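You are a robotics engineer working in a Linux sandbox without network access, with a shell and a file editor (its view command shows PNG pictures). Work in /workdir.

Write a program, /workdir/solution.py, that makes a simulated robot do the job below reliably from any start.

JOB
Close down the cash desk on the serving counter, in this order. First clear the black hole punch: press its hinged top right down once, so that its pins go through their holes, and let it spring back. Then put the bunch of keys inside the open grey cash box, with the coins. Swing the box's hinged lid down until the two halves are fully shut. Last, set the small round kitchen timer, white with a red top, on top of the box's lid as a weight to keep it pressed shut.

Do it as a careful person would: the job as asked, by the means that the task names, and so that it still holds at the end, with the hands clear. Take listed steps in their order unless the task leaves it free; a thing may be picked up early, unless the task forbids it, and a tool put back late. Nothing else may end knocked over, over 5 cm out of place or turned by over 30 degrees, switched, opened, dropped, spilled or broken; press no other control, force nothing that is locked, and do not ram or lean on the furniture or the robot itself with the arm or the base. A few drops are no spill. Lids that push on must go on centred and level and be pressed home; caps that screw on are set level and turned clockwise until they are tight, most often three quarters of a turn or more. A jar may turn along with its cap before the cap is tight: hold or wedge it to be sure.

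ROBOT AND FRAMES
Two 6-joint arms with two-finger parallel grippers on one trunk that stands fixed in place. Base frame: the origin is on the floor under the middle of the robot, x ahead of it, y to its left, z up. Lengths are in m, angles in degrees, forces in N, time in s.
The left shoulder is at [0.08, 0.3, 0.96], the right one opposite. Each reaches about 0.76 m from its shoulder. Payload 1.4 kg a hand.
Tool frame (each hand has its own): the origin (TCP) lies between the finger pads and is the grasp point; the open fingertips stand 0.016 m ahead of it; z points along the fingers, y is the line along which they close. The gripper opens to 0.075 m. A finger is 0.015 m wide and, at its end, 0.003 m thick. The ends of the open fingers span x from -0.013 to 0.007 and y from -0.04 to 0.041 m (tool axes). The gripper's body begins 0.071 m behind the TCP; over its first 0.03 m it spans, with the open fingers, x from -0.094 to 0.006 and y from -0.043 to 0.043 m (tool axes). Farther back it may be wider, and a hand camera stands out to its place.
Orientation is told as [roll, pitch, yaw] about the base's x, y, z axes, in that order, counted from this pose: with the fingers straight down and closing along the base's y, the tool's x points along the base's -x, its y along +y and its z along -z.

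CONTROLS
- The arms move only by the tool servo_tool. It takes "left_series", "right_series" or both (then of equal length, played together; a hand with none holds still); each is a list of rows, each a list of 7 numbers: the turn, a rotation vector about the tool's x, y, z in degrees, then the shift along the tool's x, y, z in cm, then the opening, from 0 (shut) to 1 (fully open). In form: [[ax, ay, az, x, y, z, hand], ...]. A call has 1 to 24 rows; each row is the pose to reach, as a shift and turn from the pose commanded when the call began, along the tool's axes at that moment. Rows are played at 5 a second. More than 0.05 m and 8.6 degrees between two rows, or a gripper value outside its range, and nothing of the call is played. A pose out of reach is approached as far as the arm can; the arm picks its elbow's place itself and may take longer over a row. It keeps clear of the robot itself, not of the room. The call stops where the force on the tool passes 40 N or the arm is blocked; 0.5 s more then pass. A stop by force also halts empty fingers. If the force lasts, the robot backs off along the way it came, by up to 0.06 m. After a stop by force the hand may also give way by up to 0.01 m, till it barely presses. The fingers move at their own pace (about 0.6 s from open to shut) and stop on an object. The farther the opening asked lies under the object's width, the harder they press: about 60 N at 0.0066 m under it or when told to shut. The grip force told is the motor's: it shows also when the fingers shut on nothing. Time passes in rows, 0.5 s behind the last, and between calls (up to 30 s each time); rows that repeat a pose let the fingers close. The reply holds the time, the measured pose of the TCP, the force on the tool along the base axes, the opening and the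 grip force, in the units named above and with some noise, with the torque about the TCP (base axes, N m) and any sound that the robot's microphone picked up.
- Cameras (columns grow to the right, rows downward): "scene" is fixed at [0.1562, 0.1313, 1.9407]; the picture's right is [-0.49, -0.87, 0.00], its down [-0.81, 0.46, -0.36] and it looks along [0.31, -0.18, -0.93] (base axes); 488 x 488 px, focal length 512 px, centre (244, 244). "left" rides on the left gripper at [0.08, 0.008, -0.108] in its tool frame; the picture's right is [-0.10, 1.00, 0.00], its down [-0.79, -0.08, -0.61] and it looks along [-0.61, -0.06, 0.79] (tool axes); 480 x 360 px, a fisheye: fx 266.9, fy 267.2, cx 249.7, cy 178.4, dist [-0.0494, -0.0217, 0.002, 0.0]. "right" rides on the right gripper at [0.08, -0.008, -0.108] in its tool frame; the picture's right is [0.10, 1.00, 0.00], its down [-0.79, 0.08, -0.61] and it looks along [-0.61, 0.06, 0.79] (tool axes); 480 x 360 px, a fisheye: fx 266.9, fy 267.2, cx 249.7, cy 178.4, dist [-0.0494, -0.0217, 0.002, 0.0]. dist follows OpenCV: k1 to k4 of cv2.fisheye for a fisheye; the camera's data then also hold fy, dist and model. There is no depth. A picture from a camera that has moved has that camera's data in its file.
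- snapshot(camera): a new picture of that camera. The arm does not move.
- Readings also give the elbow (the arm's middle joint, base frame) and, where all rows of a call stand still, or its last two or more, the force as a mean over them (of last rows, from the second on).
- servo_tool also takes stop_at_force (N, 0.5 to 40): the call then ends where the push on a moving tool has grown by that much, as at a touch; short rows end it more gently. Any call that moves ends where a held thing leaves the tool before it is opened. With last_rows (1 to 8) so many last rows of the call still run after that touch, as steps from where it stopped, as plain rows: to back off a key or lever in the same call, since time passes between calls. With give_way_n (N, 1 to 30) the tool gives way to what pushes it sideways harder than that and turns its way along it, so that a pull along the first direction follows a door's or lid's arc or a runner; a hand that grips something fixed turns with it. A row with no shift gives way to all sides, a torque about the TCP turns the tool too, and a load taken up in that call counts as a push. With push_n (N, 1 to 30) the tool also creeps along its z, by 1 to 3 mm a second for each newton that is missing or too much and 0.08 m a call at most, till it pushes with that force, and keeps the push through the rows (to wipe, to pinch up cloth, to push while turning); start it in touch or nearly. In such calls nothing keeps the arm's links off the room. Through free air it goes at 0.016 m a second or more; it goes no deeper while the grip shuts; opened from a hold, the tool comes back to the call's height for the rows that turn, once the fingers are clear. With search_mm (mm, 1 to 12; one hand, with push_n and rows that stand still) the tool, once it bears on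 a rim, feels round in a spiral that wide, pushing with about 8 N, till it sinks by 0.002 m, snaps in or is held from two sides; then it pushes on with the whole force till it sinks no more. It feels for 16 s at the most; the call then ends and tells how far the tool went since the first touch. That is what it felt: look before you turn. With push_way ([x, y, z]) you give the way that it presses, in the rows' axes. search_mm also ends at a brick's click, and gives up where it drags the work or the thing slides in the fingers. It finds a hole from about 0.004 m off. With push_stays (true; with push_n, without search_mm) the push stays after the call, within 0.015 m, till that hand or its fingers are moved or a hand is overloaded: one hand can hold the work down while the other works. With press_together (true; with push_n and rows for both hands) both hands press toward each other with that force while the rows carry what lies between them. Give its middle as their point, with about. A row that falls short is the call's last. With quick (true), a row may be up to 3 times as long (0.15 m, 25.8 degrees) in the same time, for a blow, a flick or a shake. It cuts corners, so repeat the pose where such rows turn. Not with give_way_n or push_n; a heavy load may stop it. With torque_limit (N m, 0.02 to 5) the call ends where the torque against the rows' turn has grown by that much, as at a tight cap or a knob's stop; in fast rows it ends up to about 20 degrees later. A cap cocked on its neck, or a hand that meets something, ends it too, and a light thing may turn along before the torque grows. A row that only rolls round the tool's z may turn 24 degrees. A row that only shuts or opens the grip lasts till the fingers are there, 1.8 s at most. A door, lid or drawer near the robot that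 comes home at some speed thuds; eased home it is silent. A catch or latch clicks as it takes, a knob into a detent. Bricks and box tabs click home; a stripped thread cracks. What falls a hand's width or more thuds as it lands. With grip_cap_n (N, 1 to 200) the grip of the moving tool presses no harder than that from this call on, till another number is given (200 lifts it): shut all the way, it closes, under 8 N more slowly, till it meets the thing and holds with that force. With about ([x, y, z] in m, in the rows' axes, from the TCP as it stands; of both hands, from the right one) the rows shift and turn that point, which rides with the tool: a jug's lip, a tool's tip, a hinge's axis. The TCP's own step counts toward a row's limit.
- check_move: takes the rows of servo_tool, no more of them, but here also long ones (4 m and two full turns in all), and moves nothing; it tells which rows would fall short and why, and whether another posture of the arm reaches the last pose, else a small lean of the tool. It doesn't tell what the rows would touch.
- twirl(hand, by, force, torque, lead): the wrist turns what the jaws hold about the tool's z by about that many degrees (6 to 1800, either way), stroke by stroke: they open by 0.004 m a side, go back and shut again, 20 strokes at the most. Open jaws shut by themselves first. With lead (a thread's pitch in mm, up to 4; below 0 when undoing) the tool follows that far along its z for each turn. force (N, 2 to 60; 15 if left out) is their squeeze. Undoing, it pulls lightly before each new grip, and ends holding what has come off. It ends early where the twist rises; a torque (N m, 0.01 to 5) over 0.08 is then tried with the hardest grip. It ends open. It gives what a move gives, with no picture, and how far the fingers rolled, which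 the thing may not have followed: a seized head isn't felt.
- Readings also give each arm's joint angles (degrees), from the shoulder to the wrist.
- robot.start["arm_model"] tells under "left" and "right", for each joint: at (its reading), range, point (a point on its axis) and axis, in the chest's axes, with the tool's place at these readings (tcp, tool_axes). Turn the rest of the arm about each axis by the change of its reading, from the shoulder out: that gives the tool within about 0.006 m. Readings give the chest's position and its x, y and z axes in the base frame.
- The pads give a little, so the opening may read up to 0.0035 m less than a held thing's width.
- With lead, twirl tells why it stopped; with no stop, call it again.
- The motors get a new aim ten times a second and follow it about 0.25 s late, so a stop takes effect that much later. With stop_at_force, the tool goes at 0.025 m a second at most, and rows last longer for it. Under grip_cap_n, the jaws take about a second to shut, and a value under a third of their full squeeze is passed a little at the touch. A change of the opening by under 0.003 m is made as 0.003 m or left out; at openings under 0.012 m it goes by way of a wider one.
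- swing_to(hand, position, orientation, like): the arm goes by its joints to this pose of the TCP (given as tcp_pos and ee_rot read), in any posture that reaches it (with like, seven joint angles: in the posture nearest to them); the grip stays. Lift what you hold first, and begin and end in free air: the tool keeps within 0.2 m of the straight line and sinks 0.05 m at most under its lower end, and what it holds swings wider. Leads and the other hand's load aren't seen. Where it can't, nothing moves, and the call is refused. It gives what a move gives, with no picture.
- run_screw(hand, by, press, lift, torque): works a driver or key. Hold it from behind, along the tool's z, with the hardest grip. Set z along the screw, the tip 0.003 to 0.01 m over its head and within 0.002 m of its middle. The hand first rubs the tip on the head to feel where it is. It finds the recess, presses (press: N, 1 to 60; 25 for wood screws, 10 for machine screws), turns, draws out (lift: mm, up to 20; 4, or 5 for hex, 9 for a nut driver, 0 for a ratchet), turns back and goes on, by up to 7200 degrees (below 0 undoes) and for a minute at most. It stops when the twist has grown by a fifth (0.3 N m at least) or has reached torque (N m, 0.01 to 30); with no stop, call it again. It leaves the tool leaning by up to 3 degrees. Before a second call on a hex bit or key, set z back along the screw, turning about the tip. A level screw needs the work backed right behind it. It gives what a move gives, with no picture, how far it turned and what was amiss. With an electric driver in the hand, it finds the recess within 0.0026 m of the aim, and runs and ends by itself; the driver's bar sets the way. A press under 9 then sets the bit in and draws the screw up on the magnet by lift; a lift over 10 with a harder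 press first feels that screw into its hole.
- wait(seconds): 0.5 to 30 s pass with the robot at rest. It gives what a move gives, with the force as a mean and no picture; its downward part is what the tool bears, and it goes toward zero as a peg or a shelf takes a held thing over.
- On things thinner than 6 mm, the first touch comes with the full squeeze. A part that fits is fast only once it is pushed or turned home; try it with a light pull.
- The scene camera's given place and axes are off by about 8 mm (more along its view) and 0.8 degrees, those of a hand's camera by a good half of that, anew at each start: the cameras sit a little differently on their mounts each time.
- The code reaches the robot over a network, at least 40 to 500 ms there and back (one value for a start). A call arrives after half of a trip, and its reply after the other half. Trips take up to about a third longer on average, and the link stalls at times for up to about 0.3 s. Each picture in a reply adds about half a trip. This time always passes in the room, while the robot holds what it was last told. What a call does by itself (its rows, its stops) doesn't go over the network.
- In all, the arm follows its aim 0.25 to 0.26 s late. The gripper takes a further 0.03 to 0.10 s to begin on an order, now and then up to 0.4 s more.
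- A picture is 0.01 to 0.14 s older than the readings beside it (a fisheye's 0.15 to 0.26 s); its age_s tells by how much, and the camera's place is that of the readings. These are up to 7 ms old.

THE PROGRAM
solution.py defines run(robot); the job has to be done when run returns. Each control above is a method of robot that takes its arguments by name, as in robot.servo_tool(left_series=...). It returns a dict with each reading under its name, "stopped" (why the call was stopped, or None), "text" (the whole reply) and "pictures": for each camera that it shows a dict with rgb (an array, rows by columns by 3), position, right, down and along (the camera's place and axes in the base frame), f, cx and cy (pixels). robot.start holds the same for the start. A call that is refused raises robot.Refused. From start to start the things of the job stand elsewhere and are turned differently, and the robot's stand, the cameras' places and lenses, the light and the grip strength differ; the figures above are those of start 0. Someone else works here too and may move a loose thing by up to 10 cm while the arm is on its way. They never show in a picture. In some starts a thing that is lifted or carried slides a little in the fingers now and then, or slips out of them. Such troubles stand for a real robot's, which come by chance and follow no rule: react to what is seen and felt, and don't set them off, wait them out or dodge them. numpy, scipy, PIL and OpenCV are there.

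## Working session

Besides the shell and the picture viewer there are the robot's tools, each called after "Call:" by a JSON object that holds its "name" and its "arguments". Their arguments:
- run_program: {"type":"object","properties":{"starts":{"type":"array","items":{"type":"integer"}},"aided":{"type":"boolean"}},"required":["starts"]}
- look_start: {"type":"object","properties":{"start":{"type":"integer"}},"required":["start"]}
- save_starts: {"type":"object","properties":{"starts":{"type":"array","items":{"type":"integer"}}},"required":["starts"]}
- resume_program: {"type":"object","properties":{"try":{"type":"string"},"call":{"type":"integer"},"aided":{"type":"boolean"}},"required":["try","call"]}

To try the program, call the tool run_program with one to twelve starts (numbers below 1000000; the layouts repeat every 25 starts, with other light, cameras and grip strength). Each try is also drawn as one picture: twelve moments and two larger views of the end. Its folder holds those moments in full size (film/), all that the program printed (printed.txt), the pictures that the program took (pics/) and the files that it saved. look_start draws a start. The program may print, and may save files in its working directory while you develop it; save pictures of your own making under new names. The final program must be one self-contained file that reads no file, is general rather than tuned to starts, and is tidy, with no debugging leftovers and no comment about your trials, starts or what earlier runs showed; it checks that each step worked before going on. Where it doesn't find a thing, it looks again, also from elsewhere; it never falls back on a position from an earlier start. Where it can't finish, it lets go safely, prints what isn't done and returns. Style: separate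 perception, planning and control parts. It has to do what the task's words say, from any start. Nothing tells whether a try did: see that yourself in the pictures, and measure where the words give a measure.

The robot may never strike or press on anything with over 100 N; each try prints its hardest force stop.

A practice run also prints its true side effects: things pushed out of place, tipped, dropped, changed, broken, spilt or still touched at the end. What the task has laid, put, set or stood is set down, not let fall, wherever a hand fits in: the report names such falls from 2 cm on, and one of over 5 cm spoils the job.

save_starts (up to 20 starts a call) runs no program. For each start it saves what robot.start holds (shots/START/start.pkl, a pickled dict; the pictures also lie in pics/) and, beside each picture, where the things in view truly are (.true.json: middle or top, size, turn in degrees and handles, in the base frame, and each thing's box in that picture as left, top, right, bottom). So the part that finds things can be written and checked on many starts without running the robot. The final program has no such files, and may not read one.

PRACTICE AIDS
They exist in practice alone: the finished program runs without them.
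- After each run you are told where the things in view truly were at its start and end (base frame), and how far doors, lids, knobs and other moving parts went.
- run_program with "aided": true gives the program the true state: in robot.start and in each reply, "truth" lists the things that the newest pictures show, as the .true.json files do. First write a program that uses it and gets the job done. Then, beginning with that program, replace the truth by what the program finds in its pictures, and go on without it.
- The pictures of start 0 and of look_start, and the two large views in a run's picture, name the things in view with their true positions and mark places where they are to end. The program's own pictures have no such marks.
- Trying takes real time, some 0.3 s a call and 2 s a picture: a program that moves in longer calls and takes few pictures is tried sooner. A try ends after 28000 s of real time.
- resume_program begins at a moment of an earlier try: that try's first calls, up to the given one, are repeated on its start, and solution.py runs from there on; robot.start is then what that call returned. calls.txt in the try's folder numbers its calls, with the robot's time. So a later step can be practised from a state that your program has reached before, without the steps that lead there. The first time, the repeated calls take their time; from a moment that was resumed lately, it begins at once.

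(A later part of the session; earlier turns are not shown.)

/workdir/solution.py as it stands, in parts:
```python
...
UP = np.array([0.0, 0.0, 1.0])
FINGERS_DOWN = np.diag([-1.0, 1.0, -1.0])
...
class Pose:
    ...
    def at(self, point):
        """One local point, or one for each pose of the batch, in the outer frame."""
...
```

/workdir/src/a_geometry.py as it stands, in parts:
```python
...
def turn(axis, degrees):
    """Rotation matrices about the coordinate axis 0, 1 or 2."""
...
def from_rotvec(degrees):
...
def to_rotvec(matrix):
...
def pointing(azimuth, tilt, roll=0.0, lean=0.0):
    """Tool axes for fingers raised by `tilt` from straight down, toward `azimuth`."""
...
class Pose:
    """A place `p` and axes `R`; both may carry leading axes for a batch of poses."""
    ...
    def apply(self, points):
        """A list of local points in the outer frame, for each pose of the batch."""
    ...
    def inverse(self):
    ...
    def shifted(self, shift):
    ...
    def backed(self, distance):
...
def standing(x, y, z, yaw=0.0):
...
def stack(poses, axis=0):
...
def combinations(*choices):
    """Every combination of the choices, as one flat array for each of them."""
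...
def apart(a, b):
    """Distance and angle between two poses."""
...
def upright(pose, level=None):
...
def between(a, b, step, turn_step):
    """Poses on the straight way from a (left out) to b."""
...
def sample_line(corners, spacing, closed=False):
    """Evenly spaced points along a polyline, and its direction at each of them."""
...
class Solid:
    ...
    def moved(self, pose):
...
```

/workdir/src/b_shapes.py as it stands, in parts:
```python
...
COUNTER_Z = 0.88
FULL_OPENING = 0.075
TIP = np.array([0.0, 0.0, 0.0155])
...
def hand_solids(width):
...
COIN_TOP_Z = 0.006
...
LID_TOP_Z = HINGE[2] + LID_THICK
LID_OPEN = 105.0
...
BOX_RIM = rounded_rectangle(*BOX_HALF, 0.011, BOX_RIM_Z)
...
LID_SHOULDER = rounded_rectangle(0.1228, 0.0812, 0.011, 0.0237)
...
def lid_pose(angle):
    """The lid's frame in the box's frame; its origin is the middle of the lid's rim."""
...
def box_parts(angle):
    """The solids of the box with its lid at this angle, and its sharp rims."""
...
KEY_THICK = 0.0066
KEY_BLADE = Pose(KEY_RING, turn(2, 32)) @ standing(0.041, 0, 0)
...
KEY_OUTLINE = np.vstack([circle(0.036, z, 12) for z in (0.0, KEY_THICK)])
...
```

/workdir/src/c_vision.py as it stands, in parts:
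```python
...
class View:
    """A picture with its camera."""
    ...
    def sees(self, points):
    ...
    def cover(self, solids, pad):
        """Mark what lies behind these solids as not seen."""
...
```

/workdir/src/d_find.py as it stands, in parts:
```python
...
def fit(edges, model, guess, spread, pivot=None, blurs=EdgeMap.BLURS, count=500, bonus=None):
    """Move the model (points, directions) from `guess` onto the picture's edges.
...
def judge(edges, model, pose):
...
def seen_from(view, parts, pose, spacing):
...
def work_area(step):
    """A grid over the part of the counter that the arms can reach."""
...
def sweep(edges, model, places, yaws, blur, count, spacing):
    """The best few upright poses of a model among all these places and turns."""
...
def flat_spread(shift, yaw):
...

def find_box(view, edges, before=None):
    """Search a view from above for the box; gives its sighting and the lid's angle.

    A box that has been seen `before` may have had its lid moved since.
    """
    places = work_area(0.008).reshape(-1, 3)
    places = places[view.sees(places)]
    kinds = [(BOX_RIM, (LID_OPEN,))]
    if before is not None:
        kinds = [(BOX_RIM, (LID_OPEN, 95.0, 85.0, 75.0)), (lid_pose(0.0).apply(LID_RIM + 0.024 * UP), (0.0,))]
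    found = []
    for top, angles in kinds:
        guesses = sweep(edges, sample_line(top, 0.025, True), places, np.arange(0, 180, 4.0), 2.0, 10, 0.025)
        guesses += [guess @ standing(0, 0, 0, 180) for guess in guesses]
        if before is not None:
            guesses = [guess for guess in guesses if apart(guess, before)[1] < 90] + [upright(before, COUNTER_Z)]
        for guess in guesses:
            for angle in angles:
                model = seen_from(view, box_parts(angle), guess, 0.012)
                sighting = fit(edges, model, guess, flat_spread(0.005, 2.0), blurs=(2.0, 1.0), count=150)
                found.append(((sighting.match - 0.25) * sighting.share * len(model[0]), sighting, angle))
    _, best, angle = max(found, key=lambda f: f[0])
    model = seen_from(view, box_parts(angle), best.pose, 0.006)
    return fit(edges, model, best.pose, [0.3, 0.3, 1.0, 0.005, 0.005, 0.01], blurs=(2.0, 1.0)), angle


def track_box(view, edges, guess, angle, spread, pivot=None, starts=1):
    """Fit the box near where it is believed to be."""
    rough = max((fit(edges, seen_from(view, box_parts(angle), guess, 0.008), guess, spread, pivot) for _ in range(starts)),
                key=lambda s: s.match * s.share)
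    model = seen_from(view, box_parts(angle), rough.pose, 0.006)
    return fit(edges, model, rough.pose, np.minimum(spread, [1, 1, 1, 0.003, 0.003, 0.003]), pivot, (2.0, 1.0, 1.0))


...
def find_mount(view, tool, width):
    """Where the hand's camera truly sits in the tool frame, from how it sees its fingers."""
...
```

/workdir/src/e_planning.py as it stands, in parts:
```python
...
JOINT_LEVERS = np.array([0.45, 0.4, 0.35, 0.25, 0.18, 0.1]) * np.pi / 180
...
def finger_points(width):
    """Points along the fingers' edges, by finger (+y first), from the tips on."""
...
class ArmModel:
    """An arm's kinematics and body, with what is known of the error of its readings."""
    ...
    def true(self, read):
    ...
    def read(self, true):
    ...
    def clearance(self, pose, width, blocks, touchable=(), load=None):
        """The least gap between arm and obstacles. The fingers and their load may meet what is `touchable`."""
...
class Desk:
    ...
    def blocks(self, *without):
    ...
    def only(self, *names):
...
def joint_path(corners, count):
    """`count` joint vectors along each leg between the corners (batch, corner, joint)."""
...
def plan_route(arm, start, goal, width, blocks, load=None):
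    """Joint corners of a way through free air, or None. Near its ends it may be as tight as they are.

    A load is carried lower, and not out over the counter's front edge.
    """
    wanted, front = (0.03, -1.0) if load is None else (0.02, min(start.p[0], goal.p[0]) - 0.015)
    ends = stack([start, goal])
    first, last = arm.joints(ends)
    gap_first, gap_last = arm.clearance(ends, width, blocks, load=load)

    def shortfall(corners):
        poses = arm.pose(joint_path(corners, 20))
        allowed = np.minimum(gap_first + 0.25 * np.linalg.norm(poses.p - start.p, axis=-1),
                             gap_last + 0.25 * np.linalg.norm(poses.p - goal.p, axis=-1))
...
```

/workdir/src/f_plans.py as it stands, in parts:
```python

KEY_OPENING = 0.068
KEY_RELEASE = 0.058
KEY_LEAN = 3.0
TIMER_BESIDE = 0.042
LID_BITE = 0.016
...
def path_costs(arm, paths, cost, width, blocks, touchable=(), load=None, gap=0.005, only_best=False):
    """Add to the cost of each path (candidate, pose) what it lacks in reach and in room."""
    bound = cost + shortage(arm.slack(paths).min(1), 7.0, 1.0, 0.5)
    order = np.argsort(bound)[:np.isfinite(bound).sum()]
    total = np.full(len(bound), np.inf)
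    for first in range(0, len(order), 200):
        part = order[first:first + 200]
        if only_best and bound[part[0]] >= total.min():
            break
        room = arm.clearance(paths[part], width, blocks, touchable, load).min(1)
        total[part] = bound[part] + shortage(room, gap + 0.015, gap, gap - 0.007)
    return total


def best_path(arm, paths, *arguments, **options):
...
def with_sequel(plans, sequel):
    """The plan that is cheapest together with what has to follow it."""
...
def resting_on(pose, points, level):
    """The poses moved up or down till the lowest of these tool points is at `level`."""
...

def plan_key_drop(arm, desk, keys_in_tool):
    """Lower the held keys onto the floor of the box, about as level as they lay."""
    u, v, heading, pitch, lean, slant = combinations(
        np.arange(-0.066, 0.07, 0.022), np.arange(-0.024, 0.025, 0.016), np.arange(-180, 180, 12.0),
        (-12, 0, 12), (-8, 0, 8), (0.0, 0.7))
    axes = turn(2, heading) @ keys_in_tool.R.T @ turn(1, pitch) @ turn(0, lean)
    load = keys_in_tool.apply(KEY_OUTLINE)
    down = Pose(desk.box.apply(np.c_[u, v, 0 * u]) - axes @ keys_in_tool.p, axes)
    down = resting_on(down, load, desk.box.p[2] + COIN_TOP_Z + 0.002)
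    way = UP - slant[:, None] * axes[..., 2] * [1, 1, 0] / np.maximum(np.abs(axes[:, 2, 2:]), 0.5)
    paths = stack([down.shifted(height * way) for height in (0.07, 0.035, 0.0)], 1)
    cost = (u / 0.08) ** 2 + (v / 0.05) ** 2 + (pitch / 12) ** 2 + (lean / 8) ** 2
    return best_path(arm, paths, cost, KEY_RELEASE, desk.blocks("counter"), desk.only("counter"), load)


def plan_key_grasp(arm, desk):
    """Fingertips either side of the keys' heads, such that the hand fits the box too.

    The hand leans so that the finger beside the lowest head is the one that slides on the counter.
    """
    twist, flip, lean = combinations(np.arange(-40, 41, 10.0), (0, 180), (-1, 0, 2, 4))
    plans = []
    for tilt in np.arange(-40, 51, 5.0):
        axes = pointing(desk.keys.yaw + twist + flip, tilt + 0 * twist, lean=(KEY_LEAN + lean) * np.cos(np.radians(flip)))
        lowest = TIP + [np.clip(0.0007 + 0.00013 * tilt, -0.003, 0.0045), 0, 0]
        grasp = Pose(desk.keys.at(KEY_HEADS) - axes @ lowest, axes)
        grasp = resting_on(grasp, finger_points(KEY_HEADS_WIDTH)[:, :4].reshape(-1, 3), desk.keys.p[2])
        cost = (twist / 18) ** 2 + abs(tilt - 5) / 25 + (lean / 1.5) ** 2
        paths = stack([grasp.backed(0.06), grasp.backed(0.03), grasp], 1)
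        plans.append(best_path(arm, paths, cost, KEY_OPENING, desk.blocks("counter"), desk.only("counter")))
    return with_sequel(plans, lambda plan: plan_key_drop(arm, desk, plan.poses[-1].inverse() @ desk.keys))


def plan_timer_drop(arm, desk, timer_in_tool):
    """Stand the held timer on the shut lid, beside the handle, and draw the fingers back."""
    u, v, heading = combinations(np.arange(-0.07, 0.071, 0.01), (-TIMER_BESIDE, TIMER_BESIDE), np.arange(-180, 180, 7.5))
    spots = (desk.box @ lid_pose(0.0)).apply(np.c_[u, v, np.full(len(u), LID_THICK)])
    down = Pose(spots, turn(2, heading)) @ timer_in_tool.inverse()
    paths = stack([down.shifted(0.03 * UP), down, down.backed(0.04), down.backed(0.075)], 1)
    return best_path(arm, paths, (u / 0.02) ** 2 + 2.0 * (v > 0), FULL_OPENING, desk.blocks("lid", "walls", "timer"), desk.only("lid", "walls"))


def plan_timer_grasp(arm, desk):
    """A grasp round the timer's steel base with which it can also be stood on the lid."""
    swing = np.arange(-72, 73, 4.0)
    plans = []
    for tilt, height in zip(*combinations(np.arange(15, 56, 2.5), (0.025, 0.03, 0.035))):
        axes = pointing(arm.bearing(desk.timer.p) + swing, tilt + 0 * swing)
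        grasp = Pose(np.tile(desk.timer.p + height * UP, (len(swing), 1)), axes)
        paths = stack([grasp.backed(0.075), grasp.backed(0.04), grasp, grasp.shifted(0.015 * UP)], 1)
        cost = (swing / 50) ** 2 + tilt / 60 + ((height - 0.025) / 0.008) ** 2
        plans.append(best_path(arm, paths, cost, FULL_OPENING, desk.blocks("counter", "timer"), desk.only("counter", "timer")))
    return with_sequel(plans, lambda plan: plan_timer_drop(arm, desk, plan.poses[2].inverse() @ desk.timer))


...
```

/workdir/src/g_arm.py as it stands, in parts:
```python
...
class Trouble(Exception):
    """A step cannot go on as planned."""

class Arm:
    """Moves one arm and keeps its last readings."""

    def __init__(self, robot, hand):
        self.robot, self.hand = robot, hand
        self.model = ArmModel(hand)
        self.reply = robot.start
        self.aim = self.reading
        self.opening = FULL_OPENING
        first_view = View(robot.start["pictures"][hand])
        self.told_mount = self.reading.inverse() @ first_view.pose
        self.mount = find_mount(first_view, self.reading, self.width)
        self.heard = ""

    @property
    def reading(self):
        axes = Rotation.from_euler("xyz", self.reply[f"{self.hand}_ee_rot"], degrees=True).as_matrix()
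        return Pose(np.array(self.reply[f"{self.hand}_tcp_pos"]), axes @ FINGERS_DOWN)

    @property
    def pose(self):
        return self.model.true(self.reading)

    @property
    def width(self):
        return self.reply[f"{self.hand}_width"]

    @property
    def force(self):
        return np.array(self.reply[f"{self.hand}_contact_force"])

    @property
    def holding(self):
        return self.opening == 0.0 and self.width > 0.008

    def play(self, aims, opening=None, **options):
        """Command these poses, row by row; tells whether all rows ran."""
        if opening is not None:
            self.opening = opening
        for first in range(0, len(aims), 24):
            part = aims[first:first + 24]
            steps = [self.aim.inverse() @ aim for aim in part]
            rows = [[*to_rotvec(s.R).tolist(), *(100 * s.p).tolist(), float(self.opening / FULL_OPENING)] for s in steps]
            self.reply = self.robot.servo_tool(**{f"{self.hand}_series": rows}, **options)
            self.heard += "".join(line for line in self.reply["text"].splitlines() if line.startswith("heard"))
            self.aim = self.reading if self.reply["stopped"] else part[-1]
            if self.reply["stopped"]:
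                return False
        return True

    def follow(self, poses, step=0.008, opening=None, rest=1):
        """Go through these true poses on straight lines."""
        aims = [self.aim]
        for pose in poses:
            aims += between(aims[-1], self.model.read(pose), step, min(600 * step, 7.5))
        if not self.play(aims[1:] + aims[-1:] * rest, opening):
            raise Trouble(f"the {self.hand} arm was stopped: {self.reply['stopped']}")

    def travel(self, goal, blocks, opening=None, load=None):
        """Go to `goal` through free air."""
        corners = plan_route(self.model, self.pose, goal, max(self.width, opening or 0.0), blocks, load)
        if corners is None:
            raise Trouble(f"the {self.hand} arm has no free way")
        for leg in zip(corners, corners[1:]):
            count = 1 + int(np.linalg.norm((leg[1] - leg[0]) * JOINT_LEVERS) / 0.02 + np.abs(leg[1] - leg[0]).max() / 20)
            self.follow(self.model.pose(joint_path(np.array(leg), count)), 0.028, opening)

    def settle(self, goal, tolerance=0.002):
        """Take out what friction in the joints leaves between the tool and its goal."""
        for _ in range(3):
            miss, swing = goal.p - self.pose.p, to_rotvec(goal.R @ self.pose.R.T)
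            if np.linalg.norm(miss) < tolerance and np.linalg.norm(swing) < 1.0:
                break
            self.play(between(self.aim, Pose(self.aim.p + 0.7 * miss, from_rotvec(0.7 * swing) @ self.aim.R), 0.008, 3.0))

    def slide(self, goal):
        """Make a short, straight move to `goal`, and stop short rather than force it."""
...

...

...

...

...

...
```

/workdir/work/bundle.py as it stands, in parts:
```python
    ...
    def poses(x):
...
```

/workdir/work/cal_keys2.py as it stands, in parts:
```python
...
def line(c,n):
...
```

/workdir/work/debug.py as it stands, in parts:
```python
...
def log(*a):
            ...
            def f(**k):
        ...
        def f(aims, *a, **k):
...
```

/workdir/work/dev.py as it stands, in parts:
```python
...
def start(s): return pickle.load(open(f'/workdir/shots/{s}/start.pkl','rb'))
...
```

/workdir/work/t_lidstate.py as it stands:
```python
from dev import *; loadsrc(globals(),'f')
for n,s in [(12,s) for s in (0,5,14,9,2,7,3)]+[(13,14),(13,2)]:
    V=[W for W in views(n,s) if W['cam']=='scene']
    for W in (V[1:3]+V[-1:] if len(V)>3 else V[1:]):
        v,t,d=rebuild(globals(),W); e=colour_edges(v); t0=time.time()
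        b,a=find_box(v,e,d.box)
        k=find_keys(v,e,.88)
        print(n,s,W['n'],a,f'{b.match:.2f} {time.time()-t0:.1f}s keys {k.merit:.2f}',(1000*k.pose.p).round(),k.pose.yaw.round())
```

View /workdir/work/a.png

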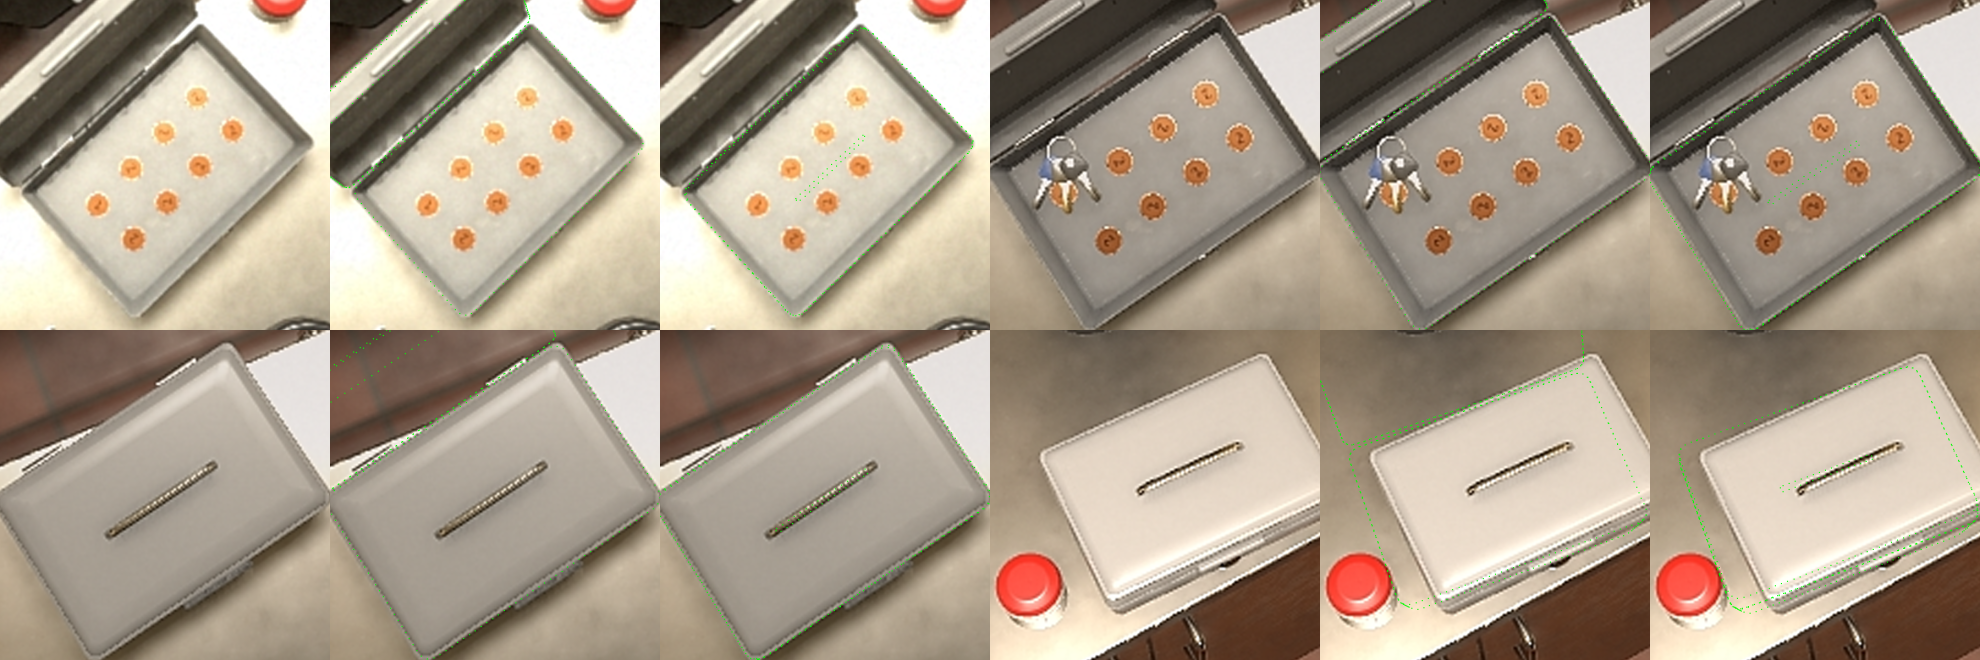

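```bash
cd /workdir; cat > work/ed.py <<'EOF'
def sub(f,a,b,n=1):
    s=open(f).read(); assert s.count(a)>=1,(f,a); open(f,'w').write(s.replace(a,b) if n==0 else s.replace(a,b,n))
def cut(f,a,b,new):
    s=open(f).read(); i=s.index(a); j=s.index(b,i) if b else len(s); open(f,'w').write(s[:i]+new+s[j:])
EOF
python3 - <<'EOF'
import sys; sys.path.insert(0,'work'); from ed import *
cut('src/d_find.py','def find_box(','def track_box','''def find_box(view, edges, before=None):
    """Search a view from above for the box; gives its sighting and the lid's angle.

    A box that has been seen `before` may have had its lid moved since. What stands higher than
    the shut lid, a raised lid or else the handle, tells the lid's angle.
    """
    places = work_area(0.008).reshape(-1, 3)
    places = places[view.sees(places)]
    kinds = [(BOX_RIM, (LID_OPEN,))]
    if before is not None:
        kinds = [(BOX_RIM, (LID_OPEN, 95.0, 85.0, 75.0)), (lid_pose(0.0).apply(LID_SHOULDER), (0.0,))]
    found = []
    for top, angles in kinds:
        guesses = sweep(edges, sample_line(top, 0.025, True), places, np.arange(0, 180, 4.0), 2.0, 10, 0.025)
        guesses += [guess @ standing(0, 0, 0, 180) for guess in guesses]
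        if before is not None:
            guesses = [guess for guess in guesses if apart(guess, before)[1] < 45][:4] + [upright(before, COUNTER_Z)]
        for guess, angle in product(guesses, angles):
            model = seen_from(view, box_parts(angle), guess, 0.012)
            sighting = fit(edges, model, guess, flat_spread(0.005, 2.0), blurs=(2.0, 1.0), count=150)
            high = model[0][:, 2] > LID_TOP_Z + 0.003
            found.append((sighting.merit + 0.5 * judge(edges, [part[high] for part in model], sighting.pose).merit, sighting, angle))
    _, best, angle = max(found, key=lambda f: f[0])
    model = seen_from(view, box_parts(angle), best.pose, 0.006)
    return fit(edges, model, best.pose, [0.3, 0.3, 1.0, 0.005, 0.005, 0.01], blurs=(2.0, 1.0)), angle


''')
sub('src/f_plans.py','''KEY_OPENING = 0.068
KEY_RELEASE = 0.058
KEY_LEAN = 3.0
''','''KEY_OPENING = 0.021
LOOK_OPENING = 0.062
''')
cut('src/f_plans.py','def plan_key_drop','def plan_timer_drop','''def plan_key_drop(arm, desk, keys_in_tool):
    """Lower the held keys onto the floor of the box, about as level as they lay."""
    u, v, heading, pitch, lean, slant = combinations(
        np.arange(-0.066, 0.07, 0.022), np.arange(-0.024, 0.025, 0.016), np.arange(-180, 180, 12.0),
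        (-12, 0, 12), (-12, 0, 12), (0.0, 0.7))
    axes = turn(2, heading) @ keys_in_tool.R.T @ turn(1, pitch) @ turn(0, lean)
    load = keys_in_tool.apply(KEY_OUTLINE)
    down = Pose(desk.box.apply(np.c_[u, v, 0 * u]) - axes @ keys_in_tool.p, axes)
    down = resting_on(down, load, desk.box.p[2] + COIN_TOP_Z)
    way = UP - slant[:, None] * axes[..., 2] * [1, 1, 0] / np.maximum(np.abs(axes[:, 2, 2:]), 0.5)
    paths = stack([down.shifted(height * way) for height in (0.075, 0.04, 0.0)], 1)
    cost = (u / 0.08) ** 2 + (v / 0.05) ** 2 + (pitch / 12) ** 2 + (lean / 12) ** 2
    return best_path(arm, paths, cost, (LOOK_OPENING, KEY_OPENING, KEY_OPENING), desk.blocks("counter"), desk.only("counter"), load)


def plan_key_grasp(arm, desk):
    """Fingertips either side of the uppermost key's blade, such that the hand fits the box too."""
    blade = desk.keys @ KEY_BLADE
    twist, lean = combinations(np.arange(-15, 16, 5.0), np.arange(-30, 31, 5.0))
    plans = []
    for tilt, flip in product(np.arange(-40, 61, 10.0), (0, 180)):
        axes = pointing(blade.yaw + twist + flip, tilt + 0 * twist, lean=lean)
        lowest = TIP + [np.clip(0.0007 + 0.00013 * tilt, -0.003, 0.0045), 0, 0]
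        grasp = Pose(blade.at(KEY_THICK / 2 * UP) - axes @ lowest, axes)
        grasp = resting_on(grasp, finger_points(KEY_OPENING)[:, :4].reshape(-1, 3), blade.p[2])
        cost = (twist / 10) ** 2 + abs(tilt - 5) / 25 + (lean / 12) ** 2 + (lean / 20) ** 4
        paths = stack([grasp.backed(0.03).shifted(height * UP) for height in (0.035, 0.01)] + [grasp.shifted(0.02 * UP), grasp], 1)
        widths = (LOOK_OPENING, LOOK_OPENING, KEY_OPENING, KEY_OPENING)
        plans.append(best_path(arm, paths, cost, widths, desk.blocks("counter"), desk.only("counter")))
    return with_sequel(plans, lambda plan: plan_key_drop(arm, desk, plan.poses[-1].inverse() @ desk.keys))


''')
sub('src/f_plans.py','''    """Add to the cost of each path (candidate, pose) what it lacks in reach and in room."""
''','''    """Add to the cost of each path (candidate, pose) what it lacks in reach and in room.

    `width` is the opening, for all poses of a path or for each.
    """
    widths = np.broadcast_to(width, paths.p.shape[1])
''')
sub('src/f_plans.py','''        room = arm.clearance(paths[part], width, blocks, touchable, load).min(1)
''','''        room = np.min([arm.clearance(paths[part, i], w, blocks, touchable, load) for i, w in enumerate(widths)], axis=0)
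''')
sub('src/f_plans.py','''    paths = stack([down.shifted(0.03 * UP), down, down.backed(0.04), down.backed(0.075)], 1)''','''    paths = stack([down.shifted(0.035 * UP), down, down.backed(0.04), down.backed(0.075)], 1)''')
sub('src/f_plans.py','grasp, grasp.shifted(0.015 * UP)], 1)','grasp, grasp.shifted(0.03 * UP)], 1)')
sub('src/e_planning.py','else (0.02, min(','else (0.025, min(')

cut('src/g_arm.py','class Arm:',None,'''class Arm:
    """Moves one arm and keeps its last readings."""

    def __init__(self, robot, hand):
        self.robot, self.hand = robot, hand
        self.model = ArmModel(hand)
        self.reply = robot.start
        self.aim = self.reading
        self.opening = FULL_OPENING
        first_view = View(robot.start["pictures"][hand])
        self.told_mount = self.reading.inverse() @ first_view.pose
        self.mount = find_mount(first_view, self.reading, self.width)
        self.heard = ""

    @property
    def reading(self):
        axes = Rotation.from_euler("xyz", self.reply[f"{self.hand}_ee_rot"], degrees=True).as_matrix()
        return Pose(np.array(self.reply[f"{self.hand}_tcp_pos"]), axes @ FINGERS_DOWN)

    @property
    def pose(self):
        return self.model.true(self.reading)

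    @property
    def width(self):
        return self.reply[f"{self.hand}_width"]

    @property
    def force(self):
        return np.linalg.norm(self.reply[f"{self.hand}_contact_force"])

    @property
    def lag(self):
        """How far the tool has stayed from its command; the soft joints press in proportion."""
        return self.reading.p - self.aim.p

    @property
    def holding(self):
        return self.opening == 0.0 and self.width > 0.004

    def play(self, aims, opening=None, **options):
        """Command these poses, row by row; tells whether all rows ran."""
        if opening is not None:
            self.opening = opening
        for first in range(0, len(aims), 24):
            part = aims[first:first + 24]
            steps = [self.aim.inverse() @ aim for aim in part]
            rows = [[*to_rotvec(s.R).tolist(), *(100 * s.p).tolist(), float(self.opening / FULL_OPENING)] for s in steps]
            self.reply = self.robot.servo_tool(**{f"{self.hand}_series": rows}, **options)
            self.heard += "".join(line for line in self.reply["text"].splitlines() if line.startswith("heard"))
            self.aim = self.reading if self.reply["stopped"] else part[-1]
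            if self.reply["stopped"]:
                return False
        return True

    def go_on(self, aims, opening=None):
        if not self.play(aims, opening):
            raise Trouble(f"the {self.hand} arm was stopped: {self.reply['stopped']}")

    def follow(self, poses, step=0.008, opening=None, rest=1, lift=0.0):
        """Go through these true poses on straight lines; `lift` makes up for the arm's sag."""
        aims = [self.aim]
        for pose in poses:
            aims += between(aims[-1], self.model.read(pose).shifted(lift * UP), step, min(600 * step, 7.5))
        self.go_on(aims[1:] + aims[-1:] * rest, opening)

    def travel(self, goal, blocks, opening=None, load=None):
        """Go to `goal` through free air."""
        corners = plan_route(self.model, self.pose, goal, max(self.width, opening or 0.0), blocks, load)
        if corners is None:
            raise Trouble(f"the {self.hand} arm has no free way")
        lift = 0.004 if load is None else np.clip(-self.lag[2], 0.008, 0.025)
        for leg in zip(corners, corners[1:]):
            count = 1 + int(np.linalg.norm((leg[1] - leg[0]) * JOINT_LEVERS) / 0.02 + np.abs(leg[1] - leg[0]).max() / 20)
            self.follow(self.model.pose(joint_path(np.array(leg), count)), 0.028, opening, lift=lift)

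    def slide(self, goal, tolerance=0.005, opening=None):
        """Make a short, straight move to `goal`, guided by the readings; stop short rather than force it."""
        for _ in range(4 + int(apart(self.pose, goal)[0] / 0.02)):
            miss, swing = goal.p - self.pose.p, to_rotvec(goal.R @ self.pose.R.T)
            distance = np.linalg.norm(miss)
            if distance < tolerance and np.linalg.norm(swing) < 1.5 and opening in (None, self.opening):
                return
            shift = miss * (min(0.9, 0.025 / distance) if distance > 0.008 else 0.7)
            self.go_on(between(self.aim, Pose(self.aim.p + shift, from_rotvec(0.8 * swing) @ self.aim.R), 0.007, 3.0), opening)
            if np.linalg.norm(self.lag) > 0.035:
                raise Trouble(f"the {self.hand} hand met something on its way")

    def sink(self, goal, depth, enough, step=0.005, slope=np.zeros(3)):
        """Go down in small steps over `goal`, at most to `depth` below it, till enough() holds.

        Gives how far below the goal the tool has been.
        """
        deepest = goal.p[2] - self.pose.p[2]
        for _ in range(40):
            log("    sink", f"below {1000 * deepest:.1f} lag {1000 * self.lag[2]:.1f} force {self.force:.1f}", 1000 * (goal.p + slope * max(deepest, 0) - self.pose.p)[:2])
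            aside = (goal.p + slope * max(deepest, 0) - self.pose.p) * [0.4, 0.4, 0]
            if enough() or deepest >= depth or not self.play(between(self.aim, self.aim.shifted(aside - step * UP), 0.004, 3.0)):
                break
            deepest = max(deepest, goal.p[2] - self.pose.p[2])
        return deepest

    def touch_down(self, goal, depth):
        """Come down onto a surface that is expected at `goal`; tells whether it was felt there."""
        self.slide(goal.shifted(0.011 * UP), 0.002)
        free = max(self.lag[2], -0.003)
        return -0.009 < self.sink(goal, depth, lambda: self.lag[2] > free + 0.007) < depth

    def grip(self, force):
        """Shut the fingers gently, then squeeze."""
        self.play([self.aim] * 6, 0.0, grip_cap_n=7)
        self.play([self.aim] * 2, 0.0, grip_cap_n=force)

    def release(self, opening):
        self.play([self.aim] * 3, opening, grip_cap_n=200)

    def view(self):
        """A new picture of the hand's camera, with its own fingers masked, and the tool's pose."""
        view = View(self.robot.snapshot(camera=self.hand)["pictures"][self.hand])
        tool = self.model.true(view.pose @ self.told_mount.inverse())
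        view.pose = tool @ self.mount
        view.cover([solid.moved(tool) for solid in hand_solids(self.width)], 4)
        return view, tool
''')
EOF
cd work; OMP_NUM_THREADS=1 python3 t_lidstate.py | cut -c1-30 | paste - - -; OMP_NUM_THREADS=1 python3 t_plan.py k $(seq 0 24)
```

```text
12 0 95 0.0 0.55 5.6s keys 0.2	12 0 106 0.0 0.55 5.0s keys 0.	12 0 166 0.0 0.50 4.9s keys 0.
12 5 93 0.0 0.55 5.1s keys 0.2	12 5 124 0.0 0.49 5.1s keys 0.	12 14 76 105.0 0.60 5.3s keys 
12 14 81 105.0 0.60 5.3s keys 	12 14 102 105.0 0.56 5.3s keys	12 9 54 105.0 0.62 5.6s keys 0
12 9 98 105.0 0.63 5.5s keys 0	12 9 165 105.0 0.63 5.6s keys 	12 2 70 105.0 0.59 5.0s keys 0
12 2 90 0.0 0.55 5.1s keys 0.1	12 2 123 0.0 0.53 5.1s keys 0.	12 7 80 105.0 0.55 5.5s keys 0
12 7 151 0.0 0.59 5.5s keys 0.	12 7 182 0.0 0.56 5.7s keys 0.	12 3 70 105.0 0.50 5.6s keys 0
12 3 90 105.0 0.51 5.9s keys 0	12 3 176 105.0 0.50 5.7s keys 	13 14 34 105.0 0.60 5.1s keys 
13 2 32 105.0 0.59 4.8s keys 0	13 2 39 105.0 0.59 5.0s keys 0	13 2 56 105.0 0.59 5.0s keys 0
 0 yaw  -93 | keys 0.7 t20 tw32 ln0 drop 0.0 t20 [ 24. -22.] 1s
 1 yaw -125 | keys 1.0 t14 tw30 ln10 drop 0.0 t14 [13. 12.] 0s
 2 yaw  101 | keys 4.9 t22 tw21 ln-10 drop 0.2 t22 [-48.   4.] 0s
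 3 yaw -176 | keys 2.0 t22 tw31 ln-10 drop 0.0 t22 [18. 11.] 0s
 4 yaw  -96 | keys 0.7 t20 tw32 ln0 drop 0.5 t20 [22.  2.] 0s
 5 yaw    7 | keys 0.6 t20 tw32 ln0 drop 0.1 t20 [-1.  3.] 0s
 6 yaw    4 | keys 1.3 t14 tw30 ln10 drop 0.5 t14 [-71.  -1.] 1s
 7 yaw   20 | keys 0.9 t21 tw34 ln-5 drop 0.3 t21 [-67. -23.] 0s
 8 yaw  174 | keys 0.6 t20 tw32 ln0 drop 0.0 t20 [25.  4.] 0s
 9 yaw   62 | keys 0.9 t20 tw32 ln0 drop 0.6 t20 [-72.  11.] 0s
10 yaw -169 | keys 0.5 t11 tw33 ln-5 drop 0.2 t11 [ 26. -33.] 0s
11 yaw   61 | keys 0.7 t20 tw32 ln0 drop 0.3 t20 [-72.  -5.] 0s
12 yaw   43 | keys 0.6 t20 tw32 ln0 drop 0.0 t20 [23. 15.] 0s
13 yaw  -86 | keys 0.6 t20 tw32 ln0 drop 0.0 t20 [-8. 14.] 0s
14 yaw   96 | keys 2.9 t18 tw29 ln15 drop 0.0 t18 [22. 10.] 1s
15 yaw   85 | keys 2.6 t20 tw32 ln0 drop 1.0 t23 [23.  7.] 1s
16 yaw  -94 | keys 0.6 t20 tw32 ln0 drop 0.0 t20 [ 24. -22.] 0s
17 yaw    4 | keys 0.7 t20 tw32 ln0 drop 0.3 t20 [-22.   0.] 0s
18 yaw   10 | keys 0.6 t20 tw32 ln0 drop 0.1 t20 [-1.  2.] 0s
19 yaw -176 | keys 0.6 t20 tw32 ln0 drop 0.0 t20 [ 27. -12.] 0s
20 yaw -137 | keys 0.4 t11 tw33 ln-5 drop 0.0 t11 [25. -3.] 0s
21 yaw    8 | keys 1.3 t30 tw32 ln0 drop 0.3 t30 [-9. 10.] 0s
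22 yaw  -86 | keys 1.4 t30 tw35 ln-5 drop 0.0 t30 [-22.  -1.] 0s
23 yaw   17 | keys 0.7 t20 tw32 ln0 drop 0.1 t20 [ 0. -0.] 0s
24 yaw   21 | keys 1.3 t30 tw32 ln0 drop 0.0 t30 [21. -2.] 0s
```

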